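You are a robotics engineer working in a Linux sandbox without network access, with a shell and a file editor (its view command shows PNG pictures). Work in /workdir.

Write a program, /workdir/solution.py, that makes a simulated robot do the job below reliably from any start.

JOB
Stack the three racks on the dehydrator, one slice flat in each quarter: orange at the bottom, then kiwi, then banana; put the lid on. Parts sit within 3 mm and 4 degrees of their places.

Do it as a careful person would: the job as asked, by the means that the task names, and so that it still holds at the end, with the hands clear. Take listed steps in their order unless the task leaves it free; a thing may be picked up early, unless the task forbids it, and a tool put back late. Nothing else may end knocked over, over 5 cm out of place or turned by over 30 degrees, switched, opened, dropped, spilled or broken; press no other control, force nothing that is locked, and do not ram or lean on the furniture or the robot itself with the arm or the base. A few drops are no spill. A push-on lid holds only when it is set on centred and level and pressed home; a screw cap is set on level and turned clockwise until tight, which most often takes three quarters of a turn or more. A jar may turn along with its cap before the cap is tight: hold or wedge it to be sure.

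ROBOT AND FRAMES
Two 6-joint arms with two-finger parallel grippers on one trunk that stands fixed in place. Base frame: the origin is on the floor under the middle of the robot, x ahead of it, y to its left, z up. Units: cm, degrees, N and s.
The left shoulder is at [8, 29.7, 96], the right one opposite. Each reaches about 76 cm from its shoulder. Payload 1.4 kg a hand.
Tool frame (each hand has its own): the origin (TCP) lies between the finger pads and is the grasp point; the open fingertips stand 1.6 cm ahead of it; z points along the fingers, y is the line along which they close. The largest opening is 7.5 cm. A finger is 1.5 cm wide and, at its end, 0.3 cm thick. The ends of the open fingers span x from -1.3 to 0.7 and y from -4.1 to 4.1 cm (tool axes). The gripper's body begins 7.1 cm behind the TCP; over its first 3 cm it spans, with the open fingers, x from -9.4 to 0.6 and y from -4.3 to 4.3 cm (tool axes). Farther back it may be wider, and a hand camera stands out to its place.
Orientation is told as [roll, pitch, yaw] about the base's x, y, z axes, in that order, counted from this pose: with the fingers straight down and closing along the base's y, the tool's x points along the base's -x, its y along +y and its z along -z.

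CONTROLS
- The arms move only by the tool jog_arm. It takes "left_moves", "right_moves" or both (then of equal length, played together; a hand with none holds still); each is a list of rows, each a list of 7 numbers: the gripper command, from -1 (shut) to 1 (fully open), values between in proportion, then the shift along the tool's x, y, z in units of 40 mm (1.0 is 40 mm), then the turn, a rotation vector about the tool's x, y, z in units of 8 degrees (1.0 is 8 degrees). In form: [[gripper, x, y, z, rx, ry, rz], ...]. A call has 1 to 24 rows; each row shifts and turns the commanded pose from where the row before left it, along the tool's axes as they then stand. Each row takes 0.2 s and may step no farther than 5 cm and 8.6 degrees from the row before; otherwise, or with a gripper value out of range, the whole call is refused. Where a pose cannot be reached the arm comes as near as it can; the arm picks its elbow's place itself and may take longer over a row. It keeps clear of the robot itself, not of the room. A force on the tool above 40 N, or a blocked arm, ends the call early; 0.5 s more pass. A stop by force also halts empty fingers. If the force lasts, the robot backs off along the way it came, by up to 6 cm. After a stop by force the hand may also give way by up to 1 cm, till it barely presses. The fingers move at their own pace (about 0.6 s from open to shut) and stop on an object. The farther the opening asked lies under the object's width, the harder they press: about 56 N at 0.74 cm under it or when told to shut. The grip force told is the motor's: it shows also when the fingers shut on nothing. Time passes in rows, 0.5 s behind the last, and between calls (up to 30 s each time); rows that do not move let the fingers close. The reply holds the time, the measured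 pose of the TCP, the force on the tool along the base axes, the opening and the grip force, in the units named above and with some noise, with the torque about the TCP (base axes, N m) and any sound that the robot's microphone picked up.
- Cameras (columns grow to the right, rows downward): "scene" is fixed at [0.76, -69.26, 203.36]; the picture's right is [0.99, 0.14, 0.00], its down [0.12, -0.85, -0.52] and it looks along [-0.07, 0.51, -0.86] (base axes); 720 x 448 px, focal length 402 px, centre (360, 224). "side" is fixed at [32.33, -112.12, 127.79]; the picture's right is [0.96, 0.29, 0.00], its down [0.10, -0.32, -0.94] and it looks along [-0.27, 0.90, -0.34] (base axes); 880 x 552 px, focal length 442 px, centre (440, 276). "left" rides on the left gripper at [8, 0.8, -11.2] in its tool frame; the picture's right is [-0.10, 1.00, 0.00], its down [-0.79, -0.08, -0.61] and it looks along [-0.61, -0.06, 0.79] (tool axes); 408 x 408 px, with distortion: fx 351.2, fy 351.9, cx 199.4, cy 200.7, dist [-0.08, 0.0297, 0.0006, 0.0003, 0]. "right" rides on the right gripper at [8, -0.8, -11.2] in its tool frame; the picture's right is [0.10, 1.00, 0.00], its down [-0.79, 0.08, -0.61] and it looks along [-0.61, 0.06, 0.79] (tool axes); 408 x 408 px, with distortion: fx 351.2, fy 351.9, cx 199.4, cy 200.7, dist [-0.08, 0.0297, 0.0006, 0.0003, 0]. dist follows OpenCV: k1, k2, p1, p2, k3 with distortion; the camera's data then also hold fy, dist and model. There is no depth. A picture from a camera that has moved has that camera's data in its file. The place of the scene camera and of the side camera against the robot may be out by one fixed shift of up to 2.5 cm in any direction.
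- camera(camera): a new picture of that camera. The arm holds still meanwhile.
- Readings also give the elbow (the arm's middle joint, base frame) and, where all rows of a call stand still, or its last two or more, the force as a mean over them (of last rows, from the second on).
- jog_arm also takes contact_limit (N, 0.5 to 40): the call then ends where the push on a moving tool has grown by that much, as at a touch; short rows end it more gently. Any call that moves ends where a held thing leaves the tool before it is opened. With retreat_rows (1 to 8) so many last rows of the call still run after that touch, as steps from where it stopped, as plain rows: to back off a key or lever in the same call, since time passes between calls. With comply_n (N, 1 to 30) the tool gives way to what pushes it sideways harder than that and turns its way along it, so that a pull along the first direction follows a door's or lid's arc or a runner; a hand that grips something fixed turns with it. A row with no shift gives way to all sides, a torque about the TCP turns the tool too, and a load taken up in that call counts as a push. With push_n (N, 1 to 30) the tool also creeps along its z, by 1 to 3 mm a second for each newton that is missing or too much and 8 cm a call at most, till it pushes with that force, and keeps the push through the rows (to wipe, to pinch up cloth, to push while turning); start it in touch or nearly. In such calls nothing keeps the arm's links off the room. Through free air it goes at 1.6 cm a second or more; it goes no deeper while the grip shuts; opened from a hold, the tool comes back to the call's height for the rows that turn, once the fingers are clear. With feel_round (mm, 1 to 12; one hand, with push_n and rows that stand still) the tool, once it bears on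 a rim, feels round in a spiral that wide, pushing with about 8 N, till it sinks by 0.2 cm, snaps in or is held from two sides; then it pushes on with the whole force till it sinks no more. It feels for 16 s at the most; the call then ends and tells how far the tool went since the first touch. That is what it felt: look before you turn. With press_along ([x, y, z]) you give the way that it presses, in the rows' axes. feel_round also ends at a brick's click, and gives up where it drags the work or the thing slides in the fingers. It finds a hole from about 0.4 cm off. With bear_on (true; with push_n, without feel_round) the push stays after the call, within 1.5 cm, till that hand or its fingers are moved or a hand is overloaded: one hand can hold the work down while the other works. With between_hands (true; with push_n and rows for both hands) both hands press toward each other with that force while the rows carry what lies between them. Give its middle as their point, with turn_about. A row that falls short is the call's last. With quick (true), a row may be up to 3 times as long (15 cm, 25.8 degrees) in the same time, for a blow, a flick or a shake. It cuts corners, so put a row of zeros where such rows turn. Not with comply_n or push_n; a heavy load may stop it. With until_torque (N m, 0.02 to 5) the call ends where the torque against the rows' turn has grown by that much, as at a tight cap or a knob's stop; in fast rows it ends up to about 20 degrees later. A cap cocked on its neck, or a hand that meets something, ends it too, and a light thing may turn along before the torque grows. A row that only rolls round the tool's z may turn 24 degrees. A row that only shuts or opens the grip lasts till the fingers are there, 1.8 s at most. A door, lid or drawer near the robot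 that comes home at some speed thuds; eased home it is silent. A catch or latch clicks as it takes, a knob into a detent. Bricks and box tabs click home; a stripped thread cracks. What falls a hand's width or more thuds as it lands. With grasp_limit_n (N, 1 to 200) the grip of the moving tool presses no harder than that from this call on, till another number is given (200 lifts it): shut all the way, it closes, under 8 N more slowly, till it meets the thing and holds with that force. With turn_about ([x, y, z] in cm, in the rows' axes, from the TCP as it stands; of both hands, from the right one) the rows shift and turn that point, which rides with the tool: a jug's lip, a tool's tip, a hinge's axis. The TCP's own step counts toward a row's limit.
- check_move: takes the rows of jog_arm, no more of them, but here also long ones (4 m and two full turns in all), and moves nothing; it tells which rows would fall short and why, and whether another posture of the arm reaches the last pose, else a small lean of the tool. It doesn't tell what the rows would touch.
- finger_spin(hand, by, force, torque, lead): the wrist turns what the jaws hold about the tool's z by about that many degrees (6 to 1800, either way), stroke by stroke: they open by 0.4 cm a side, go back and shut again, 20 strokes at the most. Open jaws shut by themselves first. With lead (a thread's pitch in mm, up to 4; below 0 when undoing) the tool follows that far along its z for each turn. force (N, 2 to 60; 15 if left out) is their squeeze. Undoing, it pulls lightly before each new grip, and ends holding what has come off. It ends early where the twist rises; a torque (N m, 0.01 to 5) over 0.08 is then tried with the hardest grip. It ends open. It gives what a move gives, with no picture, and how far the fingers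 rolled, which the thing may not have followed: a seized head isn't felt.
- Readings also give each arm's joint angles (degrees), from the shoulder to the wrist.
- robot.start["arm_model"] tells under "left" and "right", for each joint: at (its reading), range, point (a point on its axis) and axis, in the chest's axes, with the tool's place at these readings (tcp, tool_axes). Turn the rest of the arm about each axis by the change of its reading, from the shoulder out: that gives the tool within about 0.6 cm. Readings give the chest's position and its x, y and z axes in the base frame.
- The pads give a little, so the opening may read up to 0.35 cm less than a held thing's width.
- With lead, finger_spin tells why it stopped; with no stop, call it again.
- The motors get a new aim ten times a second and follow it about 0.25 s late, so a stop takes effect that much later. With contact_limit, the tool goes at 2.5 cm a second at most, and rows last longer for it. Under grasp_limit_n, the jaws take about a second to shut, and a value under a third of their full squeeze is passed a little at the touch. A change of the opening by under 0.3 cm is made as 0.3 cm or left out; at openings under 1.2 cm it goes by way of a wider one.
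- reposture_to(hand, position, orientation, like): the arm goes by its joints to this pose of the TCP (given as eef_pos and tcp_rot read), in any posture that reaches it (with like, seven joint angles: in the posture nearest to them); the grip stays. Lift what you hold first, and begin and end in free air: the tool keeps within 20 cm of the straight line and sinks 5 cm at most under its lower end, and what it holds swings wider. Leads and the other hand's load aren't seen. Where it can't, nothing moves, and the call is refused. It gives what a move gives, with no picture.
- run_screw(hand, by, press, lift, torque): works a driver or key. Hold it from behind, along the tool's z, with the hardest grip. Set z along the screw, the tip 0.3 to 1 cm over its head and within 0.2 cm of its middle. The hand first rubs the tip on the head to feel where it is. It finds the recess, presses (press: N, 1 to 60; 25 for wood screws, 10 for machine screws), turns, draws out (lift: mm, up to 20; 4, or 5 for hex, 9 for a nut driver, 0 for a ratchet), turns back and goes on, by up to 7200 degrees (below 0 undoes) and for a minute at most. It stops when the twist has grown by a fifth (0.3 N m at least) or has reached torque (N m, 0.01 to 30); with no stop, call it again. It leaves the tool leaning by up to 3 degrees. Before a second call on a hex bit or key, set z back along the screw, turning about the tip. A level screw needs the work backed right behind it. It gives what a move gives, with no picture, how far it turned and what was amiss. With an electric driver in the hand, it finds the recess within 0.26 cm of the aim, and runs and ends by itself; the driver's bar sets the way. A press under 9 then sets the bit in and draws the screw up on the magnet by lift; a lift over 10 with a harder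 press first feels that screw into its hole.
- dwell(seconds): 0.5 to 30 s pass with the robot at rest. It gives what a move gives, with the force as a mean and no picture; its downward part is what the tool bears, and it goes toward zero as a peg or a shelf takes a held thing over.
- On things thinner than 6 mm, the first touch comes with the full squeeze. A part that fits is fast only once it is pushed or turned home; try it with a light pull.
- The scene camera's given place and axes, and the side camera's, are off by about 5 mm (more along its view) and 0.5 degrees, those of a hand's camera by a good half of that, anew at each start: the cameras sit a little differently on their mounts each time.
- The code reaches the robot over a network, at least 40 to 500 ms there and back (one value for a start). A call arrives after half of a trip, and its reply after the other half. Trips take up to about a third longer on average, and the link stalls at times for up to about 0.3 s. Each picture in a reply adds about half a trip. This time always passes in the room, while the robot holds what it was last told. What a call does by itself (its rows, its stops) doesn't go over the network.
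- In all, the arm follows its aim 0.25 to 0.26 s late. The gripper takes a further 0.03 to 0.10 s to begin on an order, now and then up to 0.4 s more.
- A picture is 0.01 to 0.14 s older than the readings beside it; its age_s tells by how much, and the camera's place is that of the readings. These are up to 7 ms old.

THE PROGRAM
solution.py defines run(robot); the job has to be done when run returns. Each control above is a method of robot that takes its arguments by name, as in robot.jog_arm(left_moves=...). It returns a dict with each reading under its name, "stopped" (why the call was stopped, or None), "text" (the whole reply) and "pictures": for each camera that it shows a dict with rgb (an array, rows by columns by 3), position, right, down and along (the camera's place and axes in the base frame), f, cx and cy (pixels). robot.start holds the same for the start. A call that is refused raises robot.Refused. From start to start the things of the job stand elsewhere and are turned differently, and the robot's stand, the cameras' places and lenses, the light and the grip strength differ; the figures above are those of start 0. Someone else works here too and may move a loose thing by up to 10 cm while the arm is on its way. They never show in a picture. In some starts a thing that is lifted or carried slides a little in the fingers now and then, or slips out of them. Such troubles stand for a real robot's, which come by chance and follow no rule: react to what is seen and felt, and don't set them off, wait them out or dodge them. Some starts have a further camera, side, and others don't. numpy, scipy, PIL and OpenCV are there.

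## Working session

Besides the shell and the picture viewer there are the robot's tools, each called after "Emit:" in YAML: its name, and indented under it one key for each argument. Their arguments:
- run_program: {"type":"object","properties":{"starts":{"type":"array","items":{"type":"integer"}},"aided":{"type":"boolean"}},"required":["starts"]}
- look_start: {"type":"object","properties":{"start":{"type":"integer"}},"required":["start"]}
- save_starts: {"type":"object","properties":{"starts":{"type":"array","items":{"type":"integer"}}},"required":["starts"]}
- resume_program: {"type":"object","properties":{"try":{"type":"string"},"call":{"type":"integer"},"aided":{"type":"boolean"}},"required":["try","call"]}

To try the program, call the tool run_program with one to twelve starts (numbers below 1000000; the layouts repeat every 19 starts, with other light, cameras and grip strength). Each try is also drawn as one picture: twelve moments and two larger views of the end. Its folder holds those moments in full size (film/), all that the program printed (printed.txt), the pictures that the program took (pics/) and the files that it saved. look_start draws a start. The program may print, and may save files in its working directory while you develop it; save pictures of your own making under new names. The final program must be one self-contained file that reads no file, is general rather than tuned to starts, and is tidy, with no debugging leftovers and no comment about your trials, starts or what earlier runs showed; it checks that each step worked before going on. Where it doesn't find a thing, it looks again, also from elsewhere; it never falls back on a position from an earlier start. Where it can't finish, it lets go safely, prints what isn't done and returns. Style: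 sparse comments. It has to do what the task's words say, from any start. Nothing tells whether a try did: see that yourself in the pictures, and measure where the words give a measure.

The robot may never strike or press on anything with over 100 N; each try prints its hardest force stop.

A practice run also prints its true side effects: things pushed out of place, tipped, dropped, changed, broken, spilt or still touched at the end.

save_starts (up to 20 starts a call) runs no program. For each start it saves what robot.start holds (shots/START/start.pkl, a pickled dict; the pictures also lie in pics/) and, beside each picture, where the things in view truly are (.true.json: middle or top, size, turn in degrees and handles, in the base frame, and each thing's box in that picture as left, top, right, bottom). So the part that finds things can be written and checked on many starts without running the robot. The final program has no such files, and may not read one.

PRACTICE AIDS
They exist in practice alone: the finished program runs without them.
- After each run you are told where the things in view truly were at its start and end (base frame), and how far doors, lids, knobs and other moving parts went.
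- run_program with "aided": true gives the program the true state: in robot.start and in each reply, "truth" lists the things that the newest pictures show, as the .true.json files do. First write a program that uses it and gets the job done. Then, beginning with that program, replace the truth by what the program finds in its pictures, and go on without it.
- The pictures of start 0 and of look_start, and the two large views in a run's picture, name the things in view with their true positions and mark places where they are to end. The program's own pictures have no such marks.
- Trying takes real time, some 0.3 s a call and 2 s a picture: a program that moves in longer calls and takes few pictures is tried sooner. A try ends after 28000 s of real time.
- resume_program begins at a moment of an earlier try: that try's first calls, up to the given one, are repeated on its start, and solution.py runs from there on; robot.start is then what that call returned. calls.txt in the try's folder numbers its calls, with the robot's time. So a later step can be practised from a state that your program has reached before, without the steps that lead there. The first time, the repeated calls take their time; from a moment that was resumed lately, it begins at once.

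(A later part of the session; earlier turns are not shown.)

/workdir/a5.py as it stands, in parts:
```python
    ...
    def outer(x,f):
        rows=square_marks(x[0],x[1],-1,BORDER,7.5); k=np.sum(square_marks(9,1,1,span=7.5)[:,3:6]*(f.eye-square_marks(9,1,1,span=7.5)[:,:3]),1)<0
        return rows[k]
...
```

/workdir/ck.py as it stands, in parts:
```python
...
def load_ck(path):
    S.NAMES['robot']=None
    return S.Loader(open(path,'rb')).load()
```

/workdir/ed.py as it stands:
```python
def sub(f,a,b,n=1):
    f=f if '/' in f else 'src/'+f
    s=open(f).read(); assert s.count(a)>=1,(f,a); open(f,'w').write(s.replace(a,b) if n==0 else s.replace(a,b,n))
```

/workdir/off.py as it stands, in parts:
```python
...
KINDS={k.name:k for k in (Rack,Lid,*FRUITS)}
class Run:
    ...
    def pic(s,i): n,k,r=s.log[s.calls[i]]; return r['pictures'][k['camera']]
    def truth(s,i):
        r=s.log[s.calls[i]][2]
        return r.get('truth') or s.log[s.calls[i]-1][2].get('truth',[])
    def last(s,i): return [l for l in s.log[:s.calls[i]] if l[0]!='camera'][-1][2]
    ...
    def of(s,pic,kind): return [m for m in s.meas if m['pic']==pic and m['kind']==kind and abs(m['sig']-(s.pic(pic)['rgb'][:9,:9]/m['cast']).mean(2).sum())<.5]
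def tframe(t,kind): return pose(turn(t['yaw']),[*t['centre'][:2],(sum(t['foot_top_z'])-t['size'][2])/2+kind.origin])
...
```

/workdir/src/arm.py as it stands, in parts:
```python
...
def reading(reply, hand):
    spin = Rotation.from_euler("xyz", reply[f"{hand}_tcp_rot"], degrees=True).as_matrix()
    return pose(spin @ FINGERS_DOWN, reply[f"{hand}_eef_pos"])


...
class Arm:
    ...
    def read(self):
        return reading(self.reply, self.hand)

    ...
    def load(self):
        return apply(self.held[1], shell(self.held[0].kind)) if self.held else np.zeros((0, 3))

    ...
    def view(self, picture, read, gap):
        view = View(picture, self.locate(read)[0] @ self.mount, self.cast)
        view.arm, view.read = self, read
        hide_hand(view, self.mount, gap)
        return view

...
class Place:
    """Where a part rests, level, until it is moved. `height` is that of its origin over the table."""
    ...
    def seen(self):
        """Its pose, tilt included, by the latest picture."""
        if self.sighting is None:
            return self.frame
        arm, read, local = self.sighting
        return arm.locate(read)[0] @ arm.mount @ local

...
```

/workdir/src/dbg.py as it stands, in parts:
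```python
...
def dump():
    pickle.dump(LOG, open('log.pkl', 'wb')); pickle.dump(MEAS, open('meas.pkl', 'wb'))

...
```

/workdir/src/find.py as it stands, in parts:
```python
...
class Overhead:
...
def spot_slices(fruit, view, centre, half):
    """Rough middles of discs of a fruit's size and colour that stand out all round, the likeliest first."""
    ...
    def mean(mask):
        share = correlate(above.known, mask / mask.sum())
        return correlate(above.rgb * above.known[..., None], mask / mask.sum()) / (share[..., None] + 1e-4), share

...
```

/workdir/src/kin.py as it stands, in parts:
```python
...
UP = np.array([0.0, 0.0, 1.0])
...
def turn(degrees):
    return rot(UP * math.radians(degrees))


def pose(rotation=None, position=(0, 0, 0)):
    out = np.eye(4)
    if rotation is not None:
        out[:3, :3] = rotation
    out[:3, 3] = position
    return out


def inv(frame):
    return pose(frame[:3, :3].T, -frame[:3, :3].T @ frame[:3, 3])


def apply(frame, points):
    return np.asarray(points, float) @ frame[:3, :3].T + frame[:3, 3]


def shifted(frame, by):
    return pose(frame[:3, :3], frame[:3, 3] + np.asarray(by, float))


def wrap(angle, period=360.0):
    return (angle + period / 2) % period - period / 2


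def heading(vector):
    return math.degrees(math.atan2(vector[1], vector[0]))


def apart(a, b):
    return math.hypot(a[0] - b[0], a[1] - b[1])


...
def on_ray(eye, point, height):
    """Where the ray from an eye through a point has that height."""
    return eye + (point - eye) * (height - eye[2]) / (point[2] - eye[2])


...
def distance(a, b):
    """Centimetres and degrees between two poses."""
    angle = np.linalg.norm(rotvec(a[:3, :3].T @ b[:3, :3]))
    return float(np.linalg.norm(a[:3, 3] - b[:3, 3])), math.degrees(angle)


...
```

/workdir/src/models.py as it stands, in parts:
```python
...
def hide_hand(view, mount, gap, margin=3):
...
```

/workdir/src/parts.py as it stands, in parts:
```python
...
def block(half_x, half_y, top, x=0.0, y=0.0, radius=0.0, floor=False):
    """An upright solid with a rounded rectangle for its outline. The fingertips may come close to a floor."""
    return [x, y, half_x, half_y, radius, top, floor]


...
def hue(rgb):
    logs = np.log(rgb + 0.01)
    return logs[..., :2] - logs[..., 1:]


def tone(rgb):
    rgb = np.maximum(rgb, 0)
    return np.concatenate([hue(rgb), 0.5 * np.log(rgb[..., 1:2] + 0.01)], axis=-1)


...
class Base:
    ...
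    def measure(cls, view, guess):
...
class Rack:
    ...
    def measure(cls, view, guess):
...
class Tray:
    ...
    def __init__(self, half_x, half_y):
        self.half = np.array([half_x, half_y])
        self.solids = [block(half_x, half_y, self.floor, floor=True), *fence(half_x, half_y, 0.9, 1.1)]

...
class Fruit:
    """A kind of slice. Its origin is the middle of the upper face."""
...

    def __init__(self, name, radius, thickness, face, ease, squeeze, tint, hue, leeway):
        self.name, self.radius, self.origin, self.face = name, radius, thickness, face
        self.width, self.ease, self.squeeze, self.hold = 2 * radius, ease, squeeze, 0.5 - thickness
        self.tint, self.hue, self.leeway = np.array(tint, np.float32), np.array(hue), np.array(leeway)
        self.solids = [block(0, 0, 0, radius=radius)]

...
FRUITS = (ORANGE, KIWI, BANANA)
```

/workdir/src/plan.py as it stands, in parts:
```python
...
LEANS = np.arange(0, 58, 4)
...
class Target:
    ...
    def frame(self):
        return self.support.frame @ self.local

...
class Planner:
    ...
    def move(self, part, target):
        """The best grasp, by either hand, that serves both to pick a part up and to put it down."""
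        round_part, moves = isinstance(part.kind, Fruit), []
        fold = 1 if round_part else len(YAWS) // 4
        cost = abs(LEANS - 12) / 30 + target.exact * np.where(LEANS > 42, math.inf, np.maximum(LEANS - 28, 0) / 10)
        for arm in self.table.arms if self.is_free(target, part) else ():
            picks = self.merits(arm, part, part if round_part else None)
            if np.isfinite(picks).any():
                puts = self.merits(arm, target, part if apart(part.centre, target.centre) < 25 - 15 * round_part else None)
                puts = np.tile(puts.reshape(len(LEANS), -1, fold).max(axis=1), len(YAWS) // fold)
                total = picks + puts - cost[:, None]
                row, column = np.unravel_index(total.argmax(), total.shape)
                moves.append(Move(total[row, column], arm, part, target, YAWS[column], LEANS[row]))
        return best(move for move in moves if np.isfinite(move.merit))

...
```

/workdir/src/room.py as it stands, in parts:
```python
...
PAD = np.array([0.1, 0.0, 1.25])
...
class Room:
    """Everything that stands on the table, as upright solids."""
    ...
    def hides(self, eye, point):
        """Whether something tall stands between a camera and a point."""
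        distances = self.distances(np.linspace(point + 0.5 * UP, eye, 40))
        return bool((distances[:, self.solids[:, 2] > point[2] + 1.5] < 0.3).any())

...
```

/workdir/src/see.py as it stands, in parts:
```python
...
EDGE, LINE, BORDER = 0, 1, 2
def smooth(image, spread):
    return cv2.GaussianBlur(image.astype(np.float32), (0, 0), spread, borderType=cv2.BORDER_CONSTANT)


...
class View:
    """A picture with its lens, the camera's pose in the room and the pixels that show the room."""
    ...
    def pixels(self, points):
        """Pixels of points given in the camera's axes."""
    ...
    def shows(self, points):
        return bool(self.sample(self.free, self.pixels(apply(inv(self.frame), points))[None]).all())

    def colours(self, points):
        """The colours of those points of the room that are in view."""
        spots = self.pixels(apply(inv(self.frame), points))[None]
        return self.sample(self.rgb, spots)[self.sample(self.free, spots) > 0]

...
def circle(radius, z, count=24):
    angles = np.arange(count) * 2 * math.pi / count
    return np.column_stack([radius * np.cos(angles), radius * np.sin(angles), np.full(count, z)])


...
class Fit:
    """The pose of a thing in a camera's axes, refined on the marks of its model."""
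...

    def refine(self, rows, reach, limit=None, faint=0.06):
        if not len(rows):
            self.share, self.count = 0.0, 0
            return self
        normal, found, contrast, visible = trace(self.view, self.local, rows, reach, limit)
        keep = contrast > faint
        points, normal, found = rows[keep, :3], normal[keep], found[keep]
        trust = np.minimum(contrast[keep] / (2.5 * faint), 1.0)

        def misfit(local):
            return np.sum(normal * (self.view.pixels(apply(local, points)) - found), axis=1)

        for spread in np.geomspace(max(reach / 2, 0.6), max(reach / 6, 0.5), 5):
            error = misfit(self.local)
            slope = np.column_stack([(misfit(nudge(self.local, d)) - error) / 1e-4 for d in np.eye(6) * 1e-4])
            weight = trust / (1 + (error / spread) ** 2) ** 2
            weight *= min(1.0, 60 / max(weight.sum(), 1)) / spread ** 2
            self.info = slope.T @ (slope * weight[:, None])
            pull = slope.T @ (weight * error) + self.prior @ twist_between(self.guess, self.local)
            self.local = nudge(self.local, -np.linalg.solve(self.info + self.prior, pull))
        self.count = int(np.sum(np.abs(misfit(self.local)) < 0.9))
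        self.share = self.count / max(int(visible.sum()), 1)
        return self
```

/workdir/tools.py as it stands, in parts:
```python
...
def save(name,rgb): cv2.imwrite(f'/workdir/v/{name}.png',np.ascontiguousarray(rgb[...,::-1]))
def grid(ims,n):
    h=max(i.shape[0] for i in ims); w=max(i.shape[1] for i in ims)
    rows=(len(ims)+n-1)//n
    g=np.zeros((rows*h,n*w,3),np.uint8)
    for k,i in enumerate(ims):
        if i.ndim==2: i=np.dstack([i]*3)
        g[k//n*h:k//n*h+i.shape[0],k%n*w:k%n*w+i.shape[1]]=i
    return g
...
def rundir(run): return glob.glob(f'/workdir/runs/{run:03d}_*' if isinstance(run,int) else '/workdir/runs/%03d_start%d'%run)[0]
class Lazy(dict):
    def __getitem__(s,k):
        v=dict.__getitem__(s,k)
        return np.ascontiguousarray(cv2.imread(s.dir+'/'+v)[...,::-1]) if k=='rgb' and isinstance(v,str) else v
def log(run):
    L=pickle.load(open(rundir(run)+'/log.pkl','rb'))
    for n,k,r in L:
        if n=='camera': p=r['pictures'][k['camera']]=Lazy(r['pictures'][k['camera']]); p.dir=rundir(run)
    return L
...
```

```bash
cd /workdir; for s in 0 2 4 6 9 12 15 16; do echo "== $s"; grep -E "TROUBLE|STOP|SOUND|lost|askew|moved|PULL|drawn|GAVE|DONE" runs/016_start$s/notes.txt | sed -E 's/^\[([0-9]+) [0-9]+ (p[0-9]+)\]/\1 \2/' | cut -c1-110 | awk '{k=$0; sub(/^[^ ]+ [^ ]+ /,"",k); if(c[k]++<2) print}' | head -24; done
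```

```text
== 0
75 p30 TROUBLE the orange is gone from its place
151 p50 TROUBLE the orange is gone from its place
338 p95 STOP stopped in row 18 (left hand): the held thing left the tool; the commanded pose is now the measur
338 p95 TROUBLE the left arm was stopped on its way
338 p95 lost orange [46.86 25.52 90.06]
339 p95 GAVE UP too many tries failed
== 2
342 p84 STOP stopped in row 2 (left hand): the held thing left the tool; the commanded pose is now the measure
342 p84 TROUBLE the banana could not be lifted
342 p84 lost banana [49.9   1.45 78.04]
445 p126 TROUBLE no banana was found
544 p165 TROUBLE no banana was found
1384 p549 GAVE UP too many tries failed
== 4
185 p53 TROUBLE the orange is gone from its place
189 p55 PULL rack [75.45 58.37 74.38] [-18.17  -7.42   0.  ] 50.00
198 p57 drawn [-16.22  -6.92   0.02]
294 p76 PULL rack [77.49 29.39 74.35] [-16.54   6.18   0.  ] 44.00
303 p78 drawn [-14.96   5.92   0.01]
359 p87 TROUBLE the fingers missed the banana
377 p88 TROUBLE the fingers missed the banana
683 p105 GAVE UP too many tries failed
== 6
63 p25 STOP stopped in row 4 (left hand): the held thing left the tool; the commanded pose is now the measured
63 p25 TROUBLE the left arm was stopped on its way
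63 p25 lost rack [47.27 62.53 82.75]
70 p28 moved rack [ 39.5 -67.4   1.    0.   -0.2   0.8]
70 p28 TROUBLE the rack lies elsewhere
95 p35 TROUBLE the orange is gone from its place
142 p50 TROUBLE the orange is gone from its place
173 p61 TROUBLE no orange slice can be brought to its quarter
179 p64 TROUBLE no orange slice can be brought to its quarter
320 p123 GAVE UP too many tries failed
== 9
100 p32 STOP stopped in row 12 (left hand): the held thing left the tool; the commanded pose is now the measur
100 p32 SOUND heard: thud
100 p32 TROUBLE the left arm was stopped on its way
100 p32 lost orange [44.25 15.63 89.57]
258 p64 PULL rack [65.   62.8  74.47] [-13.49  -2.15   0.  ] 44.00
266 p66 drawn [-11.55  -1.51  -0.  ]
339 p82 TROUBLE the banana is gone from its place
381 p92 DONE
== 12
125 p36 TROUBLE the orange is gone from its place
129 p38 TROUBLE the orange is gone from its place
193 p70 GAVE UP too many tries failed
== 15
240 p60 PULL rack [72.78 53.18 74.23] [-16.45  -2.65   0.  ] 44.00
248 p62 drawn [-14.13  -2.02   0.  ]
338 p81 PULL lid [75.45 -3.3  75.37] [-3.95 -7.39  0.08] 43.00
348 p83 drawn [-3.37 -6.71  0.02]
352 p84 PULL lid [ 72.08 -10.04  75.41] [-0.79 -1.25  0.01] 33.00
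362 p86 drawn [-0.36 -0.65  0.02]
366 p87 PULL lid [ 71.72 -10.7   75.43] [-0.53 -0.83  0.01] 33.00
375 p89 drawn [ 0.01  0.02 -0.  ]
379 p90 PULL lid [ 71.74 -10.7   75.42] [-0.53 -0.83  0.01] 33.00
388 p92 drawn [-0.04 -0.09 -0.02]
392 p93 PULL lid [ 71.7  -10.82  75.41] [-0.53 -0.83  0.01] 33.00
401 p95 drawn [0.02 0.06 0.  ]
405 p96 PULL lid [ 71.73 -10.75  75.41] [-0.53 -0.83  0.01] 33.00
414 p98 drawn [-0.   -0.03  0.  ]
418 p99 PULL lid [ 71.73 -10.79  75.41] [-0.53 -0.83  0.01] 33.00
428 p101 drawn [-0.03  0.03  0.01]
432 p102 PULL lid [ 71.7  -10.75  75.42] [-0.53 -0.83  0.01] 33.00
441 p104 drawn [ 0.02  0.02 -0.01]
445 p105 PULL lid [ 71.73 -10.73  75.41] [-0.53 -0.83  0.01] 33.00
454 p107 drawn [-0.04 -0.05  0.  ]
458 p108 PULL lid [ 71.69 -10.79  75.42] [-0.53 -0.83  0.01] 33.00
469 p110 drawn [-0.03 -0.   -0.  ]
469 p110 GAVE UP too many tries failed
== 16
257 p61 PULL rack [70.46 55.46 74.26] [-14.1   -5.57   0.  ] 44.00
265 p63 drawn [-12.39  -4.3    0.01]
334 p79 TROUBLE the banana is gone from its place
396 p91 PULL lid [72.7   2.57 75.32] [-1.11  2.2   0.01] 33.00
404 p93 drawn [-1.07  1.14 -0.02]
406 p94 TROUBLE the lid is out of reach
408 p95 TROUBLE the lid is out of reach
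422 p102 GAVE UP too many tries failed
```

```bash
cd /workdir && sed -n '/MOVE/,$p' runs/016_start9/notes.txt | grep -v -E "\] ck|at grasp|seen " | cut -c1-130 | sed -n '1,24p;60,140p'
```

```text
[54 133 p24] MOVE rack left 7.69 lean 12 [43.42 60.35 74.25] to [40.75 39.69 82.05] True
[61 147 p25] grip 3.20 2.50 29.80
[64 152 p26] load 1.00 551 [-0.   0.2  0.8 -0.  -0.2  0. ] err[ 1.  0. -1.] t0
[67 158 p26] lower [-0.2  1.2 -0.2  0.  -0.  -0.1] 0.02 F [1.4, -1.3, 3.0]
[68 158 p27] load 1.00 551 [-0.   0.   0.   0.1  0.  -0.1] err[ 1.  0. -1.] t0
[68 158 p27] sits [-0.07  0.1   0.02] [0.02 0.03 0.02 0.01] T[40.5, 39.8, 83.8] 0 t0 T[40.5, 39.8, 78.2] 0 t0
[72 164 p28] sits [-0.03 -0.07  0.06] [0.03 0.05 0.08 0.06] T[40.5, 39.8, 83.8] 0 t0 T[40.5, 39.8, 78.2] 0 t0
[72 164 p28] MOVE orange left 6.57 lean 28 [44.57 13.18 75.46] to [45.08 43.95 83.16] True
[80 182 p29] grip 5.89 5.32 1.30
[83 189 p30] load 0.97 29 [-2.8  0.2  1.4 -0.2  0.2 -0. ] err[ 1. -1. -1.] t0
[83 189 p30] rack none
[88 197 p30] at put [ 0.4  0.1 -0.1 -0.2  0.3  0.3] F [0.7, -0.6, 0.2] T[44.9, 43.9, 82.7] 34 t0
[91 200 p31] laid [0.71 0.71 0.  ] true (array([-4.1,  4.4]), 0, 0.4)
[91 200 p31] MOVE orange left 6.54 lean 0 [43.45  5.7  75.46] to [36.24 35.27 83.16] True
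[98 218 p32] grip 5.92 5.36 1.40
[100 223 p32] STOP stopped in row 12 (left hand): the held thing left the tool; the commanded pose is now the measured one
[100 223 p32] SOUND heard: thud
[100 223 p32] TROUBLE the left arm was stopped on its way
[100 223 p32] lost orange [44.25 15.63 89.57]
[105 230 p34] MOVE orange left 6.26 lean 28 [42.15 -1.55 75.46] to [45.   35.19 83.16] True
[112 245 p35] grip 5.90 5.36 2.00
[115 252 p36] load 1.00 31 [-1.6 -0.   1.6 -0.2 -0.6 -0. ] err[ 2. -1. -0.] t0
[115 252 p36] rack none
[118 258 p36] at put [ 0.8 -0.4  0.4  0.1 -0.2  0.1] F [-0.8, 0.0, 0.4] T[44.8, 35.6, 82.8] 64 t0
[228 479 p57] grip 4.94 4.36 0.80
[232 488 p58] load 0.93 27 [-0.9 -0.1  0.9  0.1  0.   0. ] err[3. 0. 0.] t0
[232 488 p58] rack 1.00 333 [ 0.1 -1.   0.7 -0.   0.  -0. ]
[234 491 p58] at put [ 0.8  0.6  1.1 -0.1 -0.2 -0.2] F [-1.1, 0.0, 1.1] T[36.1, 44.2, 86.3] 64 t0
[237 495 p59] laid [-0.64  0.3   0.  ] true (array([-4.5, -4.5]), 0, 0.4)
[237 495 p59] MOVE kiwi left 6.60 lean 28 [39.59 21.53 75.66] to [45.1  35.27 86.66] True
[245 512 p60] grip 4.97 4.26 0.70
[249 520 p61] load 1.00 29 [-1.1 -0.1  0.9 -0.2  0.2 -0. ] err[ 2. -2.  1.] t0
[249 520 p61] rack none
[251 524 p61] at put [ 0.7  0.3  2.   0.1 -0.2  0.2] F [-0.3, -0.5, 0.1] T[44.8, 35.5, 86.2] 24 t0
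[254 528 p62] laid [-0.14 -0.42  0.  ] true (array([4.2, 4.2]), 0, 0.4)
[256 532 p63] FINAL [-1.09  1.6   0.  ] [-0.74 -0.45  0.  ] [-1.63 -0.29  0.  ] [-0.76  0.28  0.  ]
[258 534 p64] PULL rack [65.   62.8  74.47] [-13.49  -2.15   0.  ] 44.00
[263 551 p65] pulled [-13.15  -1.81   0.04] [0.4, 0.6, 0.9]
[266 555 p66] drawn [-11.55  -1.51  -0.  ]
[268 560 p67] MOVE rack left 7.22 lean 28 [53.46 61.28 74.49] to [40.74 39.7  88.89] True
[275 574 p68] grip 3.16 2.50 29.40
[278 581 p69] load 1.00 558 [ 0.1  0.   1.1 -0.1 -0.3 -0.1] err[ 2. -1.  2.] t1
[281 586 p69] lower [-1.3 -0.3  0.4  0.1 -0.3 -0.1] 0.02 F [-0.7, 0.2, -0.6]
[282 586 p70] load 0.99 555 [-0.   0.1  0.   0.2  0.  -0.1] err[ 1. -0.  1.] t0
[282 586 p70] sits [ 0.07 -0.12  0.02] [0.04 0.02 0.01 0.03] T[40.7, 39.8, 90.4] 0 t0 T[40.5, 39.8, 78.2] 0 t0
[286 592 p71] sits [ 0.09 -0.09 -0.04] [-0.07 -0.03 -0.02 -0.05] T[40.7, 39.8, 90.4] 0 t0 T[40.5, 39.8, 78.2] 0 t0
[286 592 p71] MOVE banana left 7.98 lean 12 [32.28 15.4  75.89] to [36.37 35.44 90.19] True
[292 607 p72] grip 3.69 3.11 0.80
[295 614 p73] load none err[ 1. -1.  0.] t0
[295 614 p73] rack 1.00 550 [-0.8 -0.7 -0.1  0.   0.  -0.1]
[297 618 p73] at put [-0.3  0.2  1.9 -0.1 -0.  -0.1] F [-0.4, 0.4, 0.0] T[36.2, 35.4, 89.7] 79 t0
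[300 621 p74] laid [-0.91 -0.7   0.  ] true (array([ 4.4, -4.5]), 0, 0.4)
[300 621 p74] MOVE banana left 7.97 lean 12 [30.92  8.06 75.9 ] to [45.17 35.28 90.2 ] True
[306 636 p75] grip 3.61 2.89 2.90
[310 645 p76] load none err[ 2. -2.  1.] t0
[310 645 p76] rack 0.99 351 [-0.5 -0.4  0.1 -0.1 -0.  -0.1]
[314 651 p76] at put [-0.3  0.1  0.2 -0.1  0.  -0.1] F [0.3, -0.5, -0.3] T[45.0, 35.3, 89.5] 45 t0
[317 655 p77] laid [-0.54 -0.12  0.  ] true (array([4.5, 4.3]), 0, 0.4)
[317 655 p77] MOVE banana left 7.95 lean 12 [33.69 22.75 75.9 ] to [45.28 44.02 90.2 ] True
[324 670 p78] grip 3.67 3.08 1.10
[328 678 p79] load none err[ 2. -1.  0.] t0
[328 678 p79] rack 1.00 240 [ 0.2  0.1 -0.2 -0.2  0.1 -0. ]
[331 683 p79] at put [ 0.6 -0.1  1.1  0.2 -0.1  0.2] F [0.7, 0.0, 0.4] T[45.1, 44.0, 89.6] 9 t0
[334 686 p80] laid [ 0.64 -0.91  0.  ] true (array([-4.2,  4.4]), 0, 0.4)
[334 686 p80] MOVE banana left 7.93 lean 12 [29.6   0.64 75.91] to [36.51 44.13 90.21] True
[337 696 p81] forget banana [29.6   0.64 75.91]
[339 698 p82] TROUBLE the banana is gone from its place
[341 700 p83] MOVE banana left 7.93 lean 12 [29.46  0.97 75.91] to [36.51 44.13 90.21] True
[347 711 p84] grip 3.68 3.09 0.50
[351 720 p85] load none err[ 4. -1.  0.] t0
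[351 720 p85] rack 1.00 327 [-0.5 -0.3  0.1 -0.1  0.1 -0.2]
[353 724 p85] at put [-0.   0.5  1.9  0.1 -0.2  0.3] F [-0.3, -0.9, 1.0] T[36.1, 44.1, 89.8] 24 t0
[356 728 p86] laid [-2.36 -0.74  0.  ] true (array([-4.3, -4.6]), 0, 0.4)
[358 731 p87] FINAL [-0.1  -0.21  0.  ] [-1.37 -0.6   0.  ] [ 0.65 -0.72  0.  ] [-2.51 -0.82  0.  ]
[360 733 p88] forget banana [36.25 44.07 90.21]
[360 733 p88] MOVE lid left 5.39 lean 36 [65.34  7.58 75.55] to [40.82 39.73 93.25] True
[368 750 p89] grip 3.50 3.07 30.00
[372 759 p90] load 0.99 73 [-2.9  0.5  2.8 -0.2 -0.5 -0.1] None
[376 766 p90] lower [-2.   0.3  0.9  0.1 -0.2  0.1] 0.04 F [-0.2, 1.0, 2.5]
[377 766 p91] load 0.97 72 [-0.2  0.   0.1  0.   0.2  0.1] None
[377 766 p91] sits [-0.01 -0.2   0.05] [0.06 0.05 0.05 0.06] T[40.7, 39.8, 90.4] 0 t0 T[40.5, 39.8, 78.2] 0 t0
[381 772 p92] sits [-0.05 -0.3  -0.03] [ 0.   -0.04 -0.06 -0.02] T[40.7, 39.8, 90.4] 0 t0 T[40.5, 39.8, 78.2] 0 t0
[381 772 p92] DONE
```

```bash
cd /workdir && python - <<'E'
from ed import *
sub('plan.py',"target.exact * np.where(LEANS > 42, math.inf, np.maximum(LEANS - 28, 0) / 10)","(np.where(LEANS > 42, math.inf, np.maximum(LEANS - 28, 0) / 10) if target.exact else 0)")
E
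cat > f1.py <<'E'
from tools import *
L=[(0,29),(0,30),(0,49),(4,52),(6,34),(6,49),(9,81),(9,88),(12,35),(12,37),(16,78),(4,87)]
ims=[]
for s,i in L:
    im=cv2.imread(f'runs/016_start{s}/p{i}.png')[:300,:,::-1].copy(); cv2.putText(im,f'{s}:{i}',(5,20),0,.6,(255,0,0),2); ims.append(im)
save('g',grid(ims,4))
E
python f1.py; grep -h -E "forget" runs/016_start{0,4,6,9,12,16}/notes.txt | cut -c1-70 | head -40; grep -A4 -E "^\[35[0-9] " runs/016_start4/notes.txt | cut -c1-150 | head -12
```

```text
[73 156 p29] forget orange [57.01  3.43 75.39]
[81 168 p33] forget orange [57.53 -4.28 75.39]
[81 168 p33] forget orange [ 69.49 -12.24  74.89]
[149 296 p49] forget orange [57.54 -4.03 75.42]
[165 339 p54] forget orange [57.55 -4.06 75.42]
[178 377 p58] forget orange [57.73 -4.46 75.42]
[190 412 p61] forget orange [57.75 -4.33 75.42]
[202 448 p64] forget orange [57.76 -4.29 75.42]
[214 484 p67] forget orange [57.76 -4.29 75.42]
[218 489 p69] forget orange [58.1  -3.96 75.42]
[230 524 p72] forget orange [57.77 -4.28 75.42]
[242 560 p75] forget orange [57.73 -4.3  75.42]
[271 624 p81] forget orange [46.66 23.76 83.02]
[275 634 p83] forget orange [46.69 23.66 83.17]
[310 692 p90] forget orange [46.62 23.64 83.33]
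[112 224 p35] forget orange [55.77 20.97 83.39]
[151 293 p43] forget orange [47.77 24.46 83.26]
[151 293 p43] forget orange [44.01 16.67 83.26]
[153 296 p44] forget orange [52.04 12.96 83.27]
[177 331 p49] forget orange [43.8  16.56 83.28]
[177 331 p49] forget orange [47.79 24.48 83.28]
[179 334 p50] forget orange [55.86 21.05 83.28]
[183 341 p52] forget orange [55.2  20.9  83.28]
[93 178 p34] forget orange [57.62  1.63 75.47]
[97 185 p36] forget banana [44.45 -6.83 75.67]
[97 185 p36] forget banana [44.2   0.53 75.67]
[101 193 p38] forget orange [ 57.86 -13.83  75.47]
[120 221 p41] forget orange [59.06 15.34 83.26]
[135 251 p48] forget orange [ 57.93 -13.81  75.56]
[140 268 p49] forget orange [57.76 -6.28 75.56]
[151 294 p53] forget orange [57.65 -6.47 75.56]
[162 322 p57] forget orange [57.72 -6.28 75.56]
[173 347 p61] forget orange [57.64 -6.47 75.56]
[179 360 p64] forget orange [57.62 -6.45 75.56]
[190 392 p68] forget orange [57.77 -6.2  75.56]
[201 417 p72] forget orange [57.67 -6.48 75.56]
[207 431 p75] forget orange [57.63 -6.48 75.56]
[213 444 p78] forget orange [57.63 -6.47 75.56]
[224 477 p82] forget orange [57.78 -6.18 75.56]
[231 494 p84] forget orange [ 57.93 -13.75  75.56]
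[355 652 p87] at grasp [-0.1 -0.1 57.   0.   0.1 -0.1] lag [-4.5  3.2 15.  -0.6 -0.  -0.1] F [0.0, -0.6, -0.6]
[357 656 p87] grip 3.60 0.00 8.50
[359 659 p87] TROUBLE the fingers missed the banana
[359 659 p87] ck
[359 659 p87] MOVE banana left 7.95 lean 12 [21.56 -9.5  75.75] to [48.07 24.66 90.05] True
[361 662 p88] seen banana [ 0.   0.   0.4 -0.   0.1 -0. ] err[ 4.  1. -0.] t0
[373 678 p88] at grasp [ 0.8 -0.2 58.9 -0.   0.1  0.1] lag [-2.1  2.3 15.  -0.7  0.1  0. ] F [0.2, -0.4, 0.3]
[375 682 p88] grip 3.68 0.00 45.10
[377 685 p88] TROUBLE the fingers missed the banana
```

View /workdir/v/g.png

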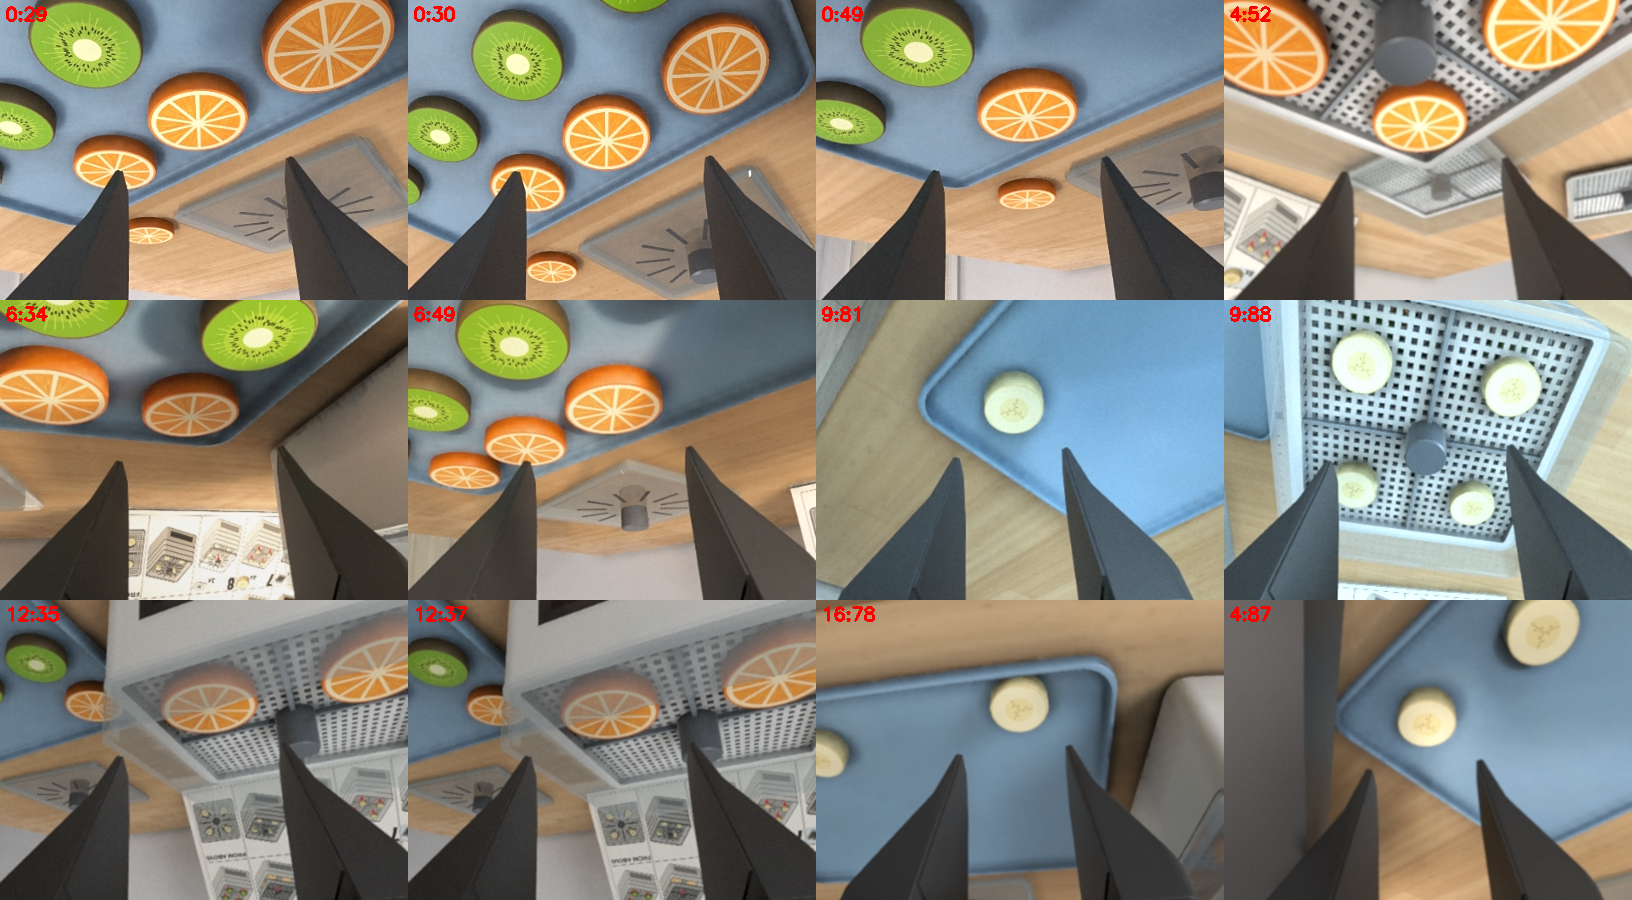

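```bash
cd /workdir && cat > ds.py <<'E'
"""dataset of pictures with calibrated frames and truth"""
from off import *
def items(run):
    R=Run(run); out={}
    for m in R.meas:
        i=m['pic']
        if i<0 or i in out: continue
        if abs(m['sig']-(R.pic(i)['rgb'][:9,:9]/m['cast']).mean(2).sum())>.5: continue
        p=dict(R.pic(i)); hand=R.log[R.calls[i]][1]['camera']
        out[i]=dict(run=run,i=i,p={k:dict.__getitem__(R.pic(i),k) for k in p},frame=m['frame'],cast=m['cast'],truth=R.truth(i),hand=hand,gap=R.last(i)[hand+'_finger_gap'],read=reading(R.last(i),hand),
             rack=next((n['fit'][0] for n in R.of(i,'rack') if n['fit']),None))
    return list(out.values())
if __name__=='__main__':
    import ck
    for rn in map(int,sys.argv[1:]):
        D=[]
        for d in sorted(glob.glob('runs/%03d_*'%rn)):
            s=int(d.split('start')[1]); cks=sorted(glob.glob(d+'/ck*.pkl'),key=lambda f:int(f.split('ck')[-1][:-4]))
            job=ck.load_ck(cks[0]); it=items((rn,s)); seen=[]
            for x in it:
                if any(distance(x['frame'],y['frame'])[0]<.5 and distance(x['frame'],y['frame'])[1]<1.5 and x['truth']==y['truth'] for y in seen): continue
                x['mount']=(job.left if x['hand']=='left' else job.right).mount; x['table']=job.height; seen.append(x)
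            D+=seen; print(s,len(it),len(seen))
        pickle.dump(D,open('ds%d.pkl'%rn,'wb'))
def view_of(x):
    p=dict(x['p']); p['rgb']=cv2.imread(rundir(x['run'])+'/'+p['rgb'])[...,::-1]
    v=View(p,x['frame'],x['cast']); hide_hand(v,x['mount'],x['gap']); v.arm=v.read=None; return v
def slices_of(x,v):
    """true slices in view: kind, frame, held"""
    tool=x['frame']@inv(x['mount']); racks=[t for t in x['truth'] if 'rack' in t['name'] and 80<t['centre'][2]]
    top=max([t['centre'][2]-2 for t in racks],default=0); out=[]
    stack=[Place(K,tframe(t,K)) for K,n in((Base,'base'),(Rack,'rack')) for t in x['truth'] if n in t['name']]
    room=Room(stack,74)
    for t in x['truth']:
        K=KINDS.get(t['name'].split()[0])
        if K not in FRUITS: continue
        F=shifted(tframe(t,K),UP*(x['table']-74)); c=F[:3,3]
        held=np.linalg.norm(c-apply(tool,PAD))<1.5
        if not held and (80<c[2]<top or t['tilt']>3): continue
        if np.linalg.norm(c-v.frame[:3,3])>40 or (v.frame[2,3]-c[2])<.25*np.linalg.norm(c-v.frame[:3,3]): continue
        if not held and (not v.shows(apply(F,circle(K.radius+.4,0))) or room.hides(v.frame[:3,3],c)): continue
        out.append((K,F,held,t))
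    return out
E
python ds.py 16 && cat > f2.py <<'E'
from ds import *
import collections
D=pickle.load(open('ds16.pkl','rb')); C=collections.Counter(); bad=[]
for x in D:
    v=view_of(x)
    for K,F,held,t in slices_of(x,v):
        if held: continue
        where='rack' if F[2,3]>80 else 'tray' if t['foot_top_z'][0]>74.2 else 'table'
        sp=[g for s,g in spot_slices(K,v,F[:3,3],3) if apart(g[:3,3],F[:3,3])<2]
        f=K.measure(v,sp[0]) if sp else None
        r='ok' if f else 'nofit' if sp else 'nospot'
        C[K.name,where,r]+=1
        if r!='ok': bad.append((x['run'],x['i'],K.name,where,r,F))
for k in sorted(C): print(k,C[k])
pickle.dump(bad,open('/tmp/bad.pkl','wb'))
E
time python f2.py
```

```text
0 73 45
12 48 15
15 88 62
16 80 68
2 79 77
4 83 71
6 97 30
9 70 67
('banana', 'rack', 'nofit') 34
('banana', 'rack', 'nospot') 2
('banana', 'rack', 'ok') 62
('banana', 'tray', 'nofit') 5
('banana', 'tray', 'nospot') 1
('banana', 'tray', 'ok') 72
('kiwi', 'rack', 'ok') 46
('kiwi', 'tray', 'nospot') 2
('kiwi', 'tray', 'ok') 90
('orange', 'rack', 'nofit') 3
('orange', 'rack', 'nospot') 11
('orange', 'rack', 'ok') 52
('orange', 'table', 'nospot') 4
('orange', 'table', 'ok') 5
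('orange', 'tray', 'nofit') 8
('orange', 'tray', 'nospot') 12
('orange', 'tray', 'ok') 54
real	0m20.492s
user	0m20.529s
sys	0m0.160s
```

```bash
cd /workdir && cat > f3.py <<'E'
from ds import *
D={(x['run'],x['i']):x for x in pickle.load(open('ds16.pkl','rb'))}; bad=pickle.load(open('/tmp/bad.pkl','rb'))
def crop(v,F,K,pts=(),n=160):
    L=inv(v.frame)@F; c=v.pixels(L[:3,3][None])[0]; r=(K.radius+1)*351/L[2,3]; z=n/2/r
    M=np.array([[z,0,n/2-c[0]*z],[0,z,n/2-c[1]*z]]); im=cv2.warpAffine(np.clip(v.rgb,0,255).astype(np.uint8),M,(n,n),flags=cv2.INTER_CUBIC)
    for P,col in pts:
        for u in P: cv2.circle(im,tuple(np.round((M@[*u,1])*8).astype(int).tolist()),6,col,-1,cv2.LINE_AA,3)
    return im
if __name__=='__main__':
  ims=[]; cnt={}
  for run,i,name,where,r,F in bad:
    k=(run,name,where,r); cnt[k]=cnt.get(k,0)+1
    if cnt[k]>3: continue
    v=view_of(D[run,i]); K=KINDS[name]; im=crop(v,F,K)
    h=hue(v.colours(apply(F,np.vstack([circle(q*K.radius,0) for q in(.3,.5,.65,.8)]))).mean(0)/255)
    cv2.putText(im,'%d:%d %s'%(run[1],i,r[2:]),(2,12),0,.4,(255,0,0),1); cv2.putText(im,'%.2f %.2f'%tuple(h),(2,155),0,.4,(255,0,0),1); ims.append((name,im))
  save('g',grid([im for _,im in sorted(ims,key=lambda e:e[0])],10))
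E
python f3.py
```

```text
(no output)
```

View /workdir/v/g.png

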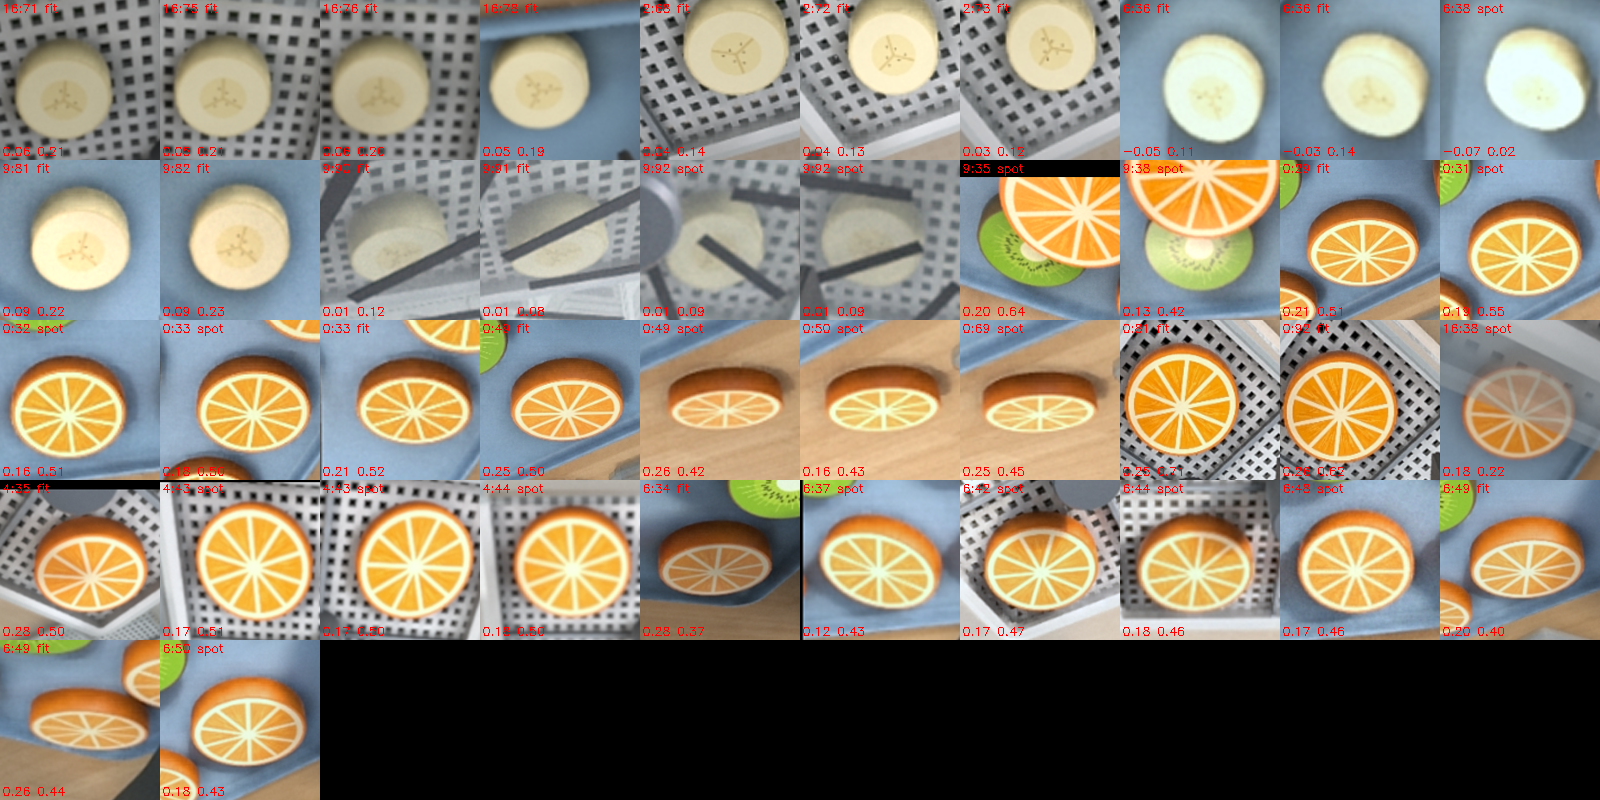

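```bash
cd /workdir && cat > /tmp/p.py <<'E'
import sys; sys.path.insert(0,'/workdir')
from ed import *
sub('see.py',"def refine(self, rows, reach, limit=None, faint=0.06):\n",'''def refine(self, rows, reach, limit=None, faint=0.06, uneven=0.0):
        """Searches `reach` pixels and `limit` cm round each mark; the part may differ from its model by `uneven` cm."""
''')
sub('see.py',"        for spread in np.geomspace(max(reach / 2, 0.6), max(reach / 6, 0.5), 5):","        uneven *= self.view.focal[0] / self.local[2, 3]\n        for spread in np.geomspace(max(reach / 2, 0.6, uneven), max(reach / 6, 0.5, uneven), 5):")
sub('see.py',"np.abs(misfit(self.local)) < 0.9))","np.abs(misfit(self.local)) < math.hypot(0.9, uneven)))")
s=open('src/parts.py').read()
s=s[:s.index('    def __init__(self, name, radius, thickness')]+'''    def __init__(self, name, radius, thickness, ease, squeeze, hue, leeway, flesh=None):
        self.name, self.radius, self.origin, self.flesh = name, radius, thickness, flesh
        self.width, self.ease, self.squeeze, self.hold = 2 * radius, ease, squeeze, 0.5 - thickness
        self.hue, self.leeway = np.array(hue), np.array(leeway)
        self.solids = [block(0, 0, 0, radius=radius)]

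    def marks(self, eye, gap):
        """The edge of the flesh inside the peel, or else the outline of the whole slice."""
        out = circle(1, 0, 48)
        rim = out * [1, gap / self.width, 1]
        if self.flesh:
            return marks(self.flesh[0] * rim, -out)
        return marks(self.radius * rim - np.outer(out @ eye > self.radius, self.origin * UP), -out, BORDER)

    def measure(self, view, guess, gap=None):
        """With a gap, the slice is held: squashed along its y, and free to swing about it."""
        tinted = copy.copy(view)
        if self.flesh:
            tinted.rgb = np.maximum(view.rgb @ np.float32(self.flesh[1]), 0)[..., None].repeat(3, axis=2)
        else:
            tinted.rgb = 100 + tone(smooth(view.rgb, 0.7) / 255 + 0.06) * np.float32([100, 100, 30])
        fit = Fit(tinted, inv(view.frame) @ guess, [1, 1, 0.4], [0.5, 4 if gap else 0.5, 0.5])
        for reach, limit in ((14, 0.7), (8, 0.4), (5, 0.25), (4, 0.2)):
            fit.refine(self.marks(fit.eye, gap or self.width), reach, limit=limit, faint=0.03, uneven=0.03 * self.radius)
        return fit if fit.share > 0.65 and fit.count >= 16 else None


ORANGE = Fruit("orange", 2.75, 1.1, 0.42, 1.5, (0.27, 0.55), (0.18, 0.25), flesh=(2.57, (0, 1, 0)))
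KIWI = Fruit("kiwi", 2.3, 1.1, 0.32, 1.0, (-0.22, 0.85), (0.15, 0.42), flesh=(2.19, (-0.6, 1.6, -0.8)))
BANANA = Fruit("banana", 1.65, 1.3, 0.35, 1.0, (0.03, 0.18), (0.12, 0.2))
FRUITS = (ORANGE, KIWI, BANANA)
'''
open('src/parts.py','w').write(s)
E
python /tmp/p.py; cat > f2.py <<'E'
from ds import *
from f3 import crop
import collections
D=sum((pickle.load(open('ds%s.pkl'%n,'rb')) for n in sys.argv[1:]),[]); C=collections.Counter(); E=collections.defaultdict(list); ims=[]; cnt=collections.Counter()
for x in D:
    v=view_of(x)
    if any('lid' in t['name'] and t['centre'][2]>85 for t in x['truth']) or (2.3<x['gap']<3.2 and x['run']==(16,9) and x['i']>88): continue
    fix=None
    racks=[t for t in x['truth'] if 'rack' in t['name'] and t['centre'][2]>80]
    if x['rack'] is not None and racks:
        r=tframe(max(racks,key=lambda t:t['centre'][2]),Rack); d=heading(x['rack'][:3,0])-heading(r[:3,0]); fix=x['rack']@inv(r@pose(turn(d-wrap(d,90))))
        if distance(r,x['rack'])[0]>2: fix=None
    for K,F,held,t in slices_of(x,v):
        where='held' if held else 'rack' if F[2,3]>80 else 'tray' if t['foot_top_z'][0]>74.2 else 'table'
        if fix is not None and F[2,3]>80: F=fix@F
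        if held:
            tool=x['frame']@inv(x['mount']); sp=[pose(turn(heading(tool[:3,1])-90),F[:3,3])]
            sp[0][:3,3]-=tool[:3,1]*apply(inv(tool),F[:3,3])[1]
        else: sp=[g for s,g in spot_slices(K,v,F[:3,3],3) if apart(g[:3,3],F[:3,3])<2]
        f=K.measure(v,sp[0],x['gap'] if held else None) if sp else None
        r='ok' if f else 'nofit' if sp else 'nospot'
        C[K.name,where,r]+=1
        if f: 
            p=on_ray(v.frame[:3,3],f.frame[:3,3],F[2,3]); rad=turn(-heading(F[:3,3]-v.frame[:3,3]))
            E[K.name,where,fix is not None and F[2,3]>80].append([f.share,*(rad@(p-F[:3,3])*10)[:2],(f.frame[2,3]-F[2,3])*10])
        k=(x['run'],K.name,where,r); cnt[k]+=1
        if r!='ok' and cnt[k]<3:
            pts=[(v.pixels(apply(inv(v.frame)@sp[0],K.marks(apply(inv(sp[0]),v.frame[:3,3]),K.width)[:,:3])),(255,0,0))] if sp else []
            im=crop(v,F,K,pts); cv2.putText(im,'%d:%d %s'%(x['run'][1],x['i'],r[2:]),(2,12),0,.4,(255,0,0),1); ims.append(im)
print({' '.join(k):c for k,c in sorted(C.items()) if k[2]!='ok'})
for k in sorted(E): a=np.array(E[k]); print(k,len(a),'minshare %.2f'%a[:,0].min(),a.mean(0),a.std(0))
if ims: save('g',grid(ims,10))
E
python f2.py 16
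```

```text
{'banana held nofit': 1, 'banana rack nofit': 29, 'banana rack nospot': 1, 'banana tray nospot': 1, 'kiwi held nofit': 1, 'kiwi tray nospot': 2, 'orange held nofit': 3, 'orange table nospot': 1, 'orange tray nofit': 1}
('banana', 'held', np.True_) 18 minshare 0.68 [0.89 2.97 0.22 1.  ] [0.1  1.48 0.5  0.53]
('banana', 'rack', False) 15 minshare 0.69 [ 0.88 -8.06  4.28  1.55] [0.11 4.41 5.34 1.06]
('banana', 'rack', np.True_) 49 minshare 0.67 [0.93 2.01 0.36 0.1 ] [0.07 1.23 0.61 1.11]
('banana', 'tray', False) 77 minshare 0.71 [ 0.98  2.17 -0.52  1.37] [0.05 5.81 5.33 2.32]
('kiwi', 'held', False) 1 minshare 1.00 [ 1.    4.36 -2.59  0.85] [0. 0. 0. 0.]
('kiwi', 'held', np.True_) 18 minshare 0.74 [ 0.96  3.35 -0.05  1.66] [0.08 1.87 0.62 0.9 ]
('kiwi', 'rack', False) 7 minshare 1.00 [ 1.    5.59 -0.73  2.09] [0.   6.73 5.17 0.77]
('kiwi', 'rack', np.True_) 39 minshare 1.00 [1.   2.18 0.01 1.71] [0.   1.46 0.6  1.01]
('kiwi', 'tray', False) 90 minshare 0.75 [ 1.    2.57 -0.61  1.06] [0.03 5.58 5.06 1.28]
('orange', 'held', False) 5 minshare 0.97 [ 0.99  4.16 -3.33  1.57] [0.01 1.94 3.5  0.28]
('orange', 'held', np.True_) 21 minshare 0.71 [ 0.96  3.78 -0.06  2.21] [0.08 2.6  0.74 1.61]
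('orange', 'rack', False) 21 minshare 0.98 [1.   5.54 2.8  4.56] [0.01 4.8  5.4  2.01]
('orange', 'rack', np.True_) 45 minshare 0.93 [ 0.99  2.66 -0.21  3.38] [0.02 2.07 0.42 1.76]
('orange', 'table', False) 8 minshare 1.00 [ 1.    6.43 -4.25  2.23] [0.   6.61 5.   1.01]
('orange', 'tray', False) 73 minshare 0.98 [ 1.    5.95 -0.65  2.65] [0.   5.8  4.84 1.44]
```

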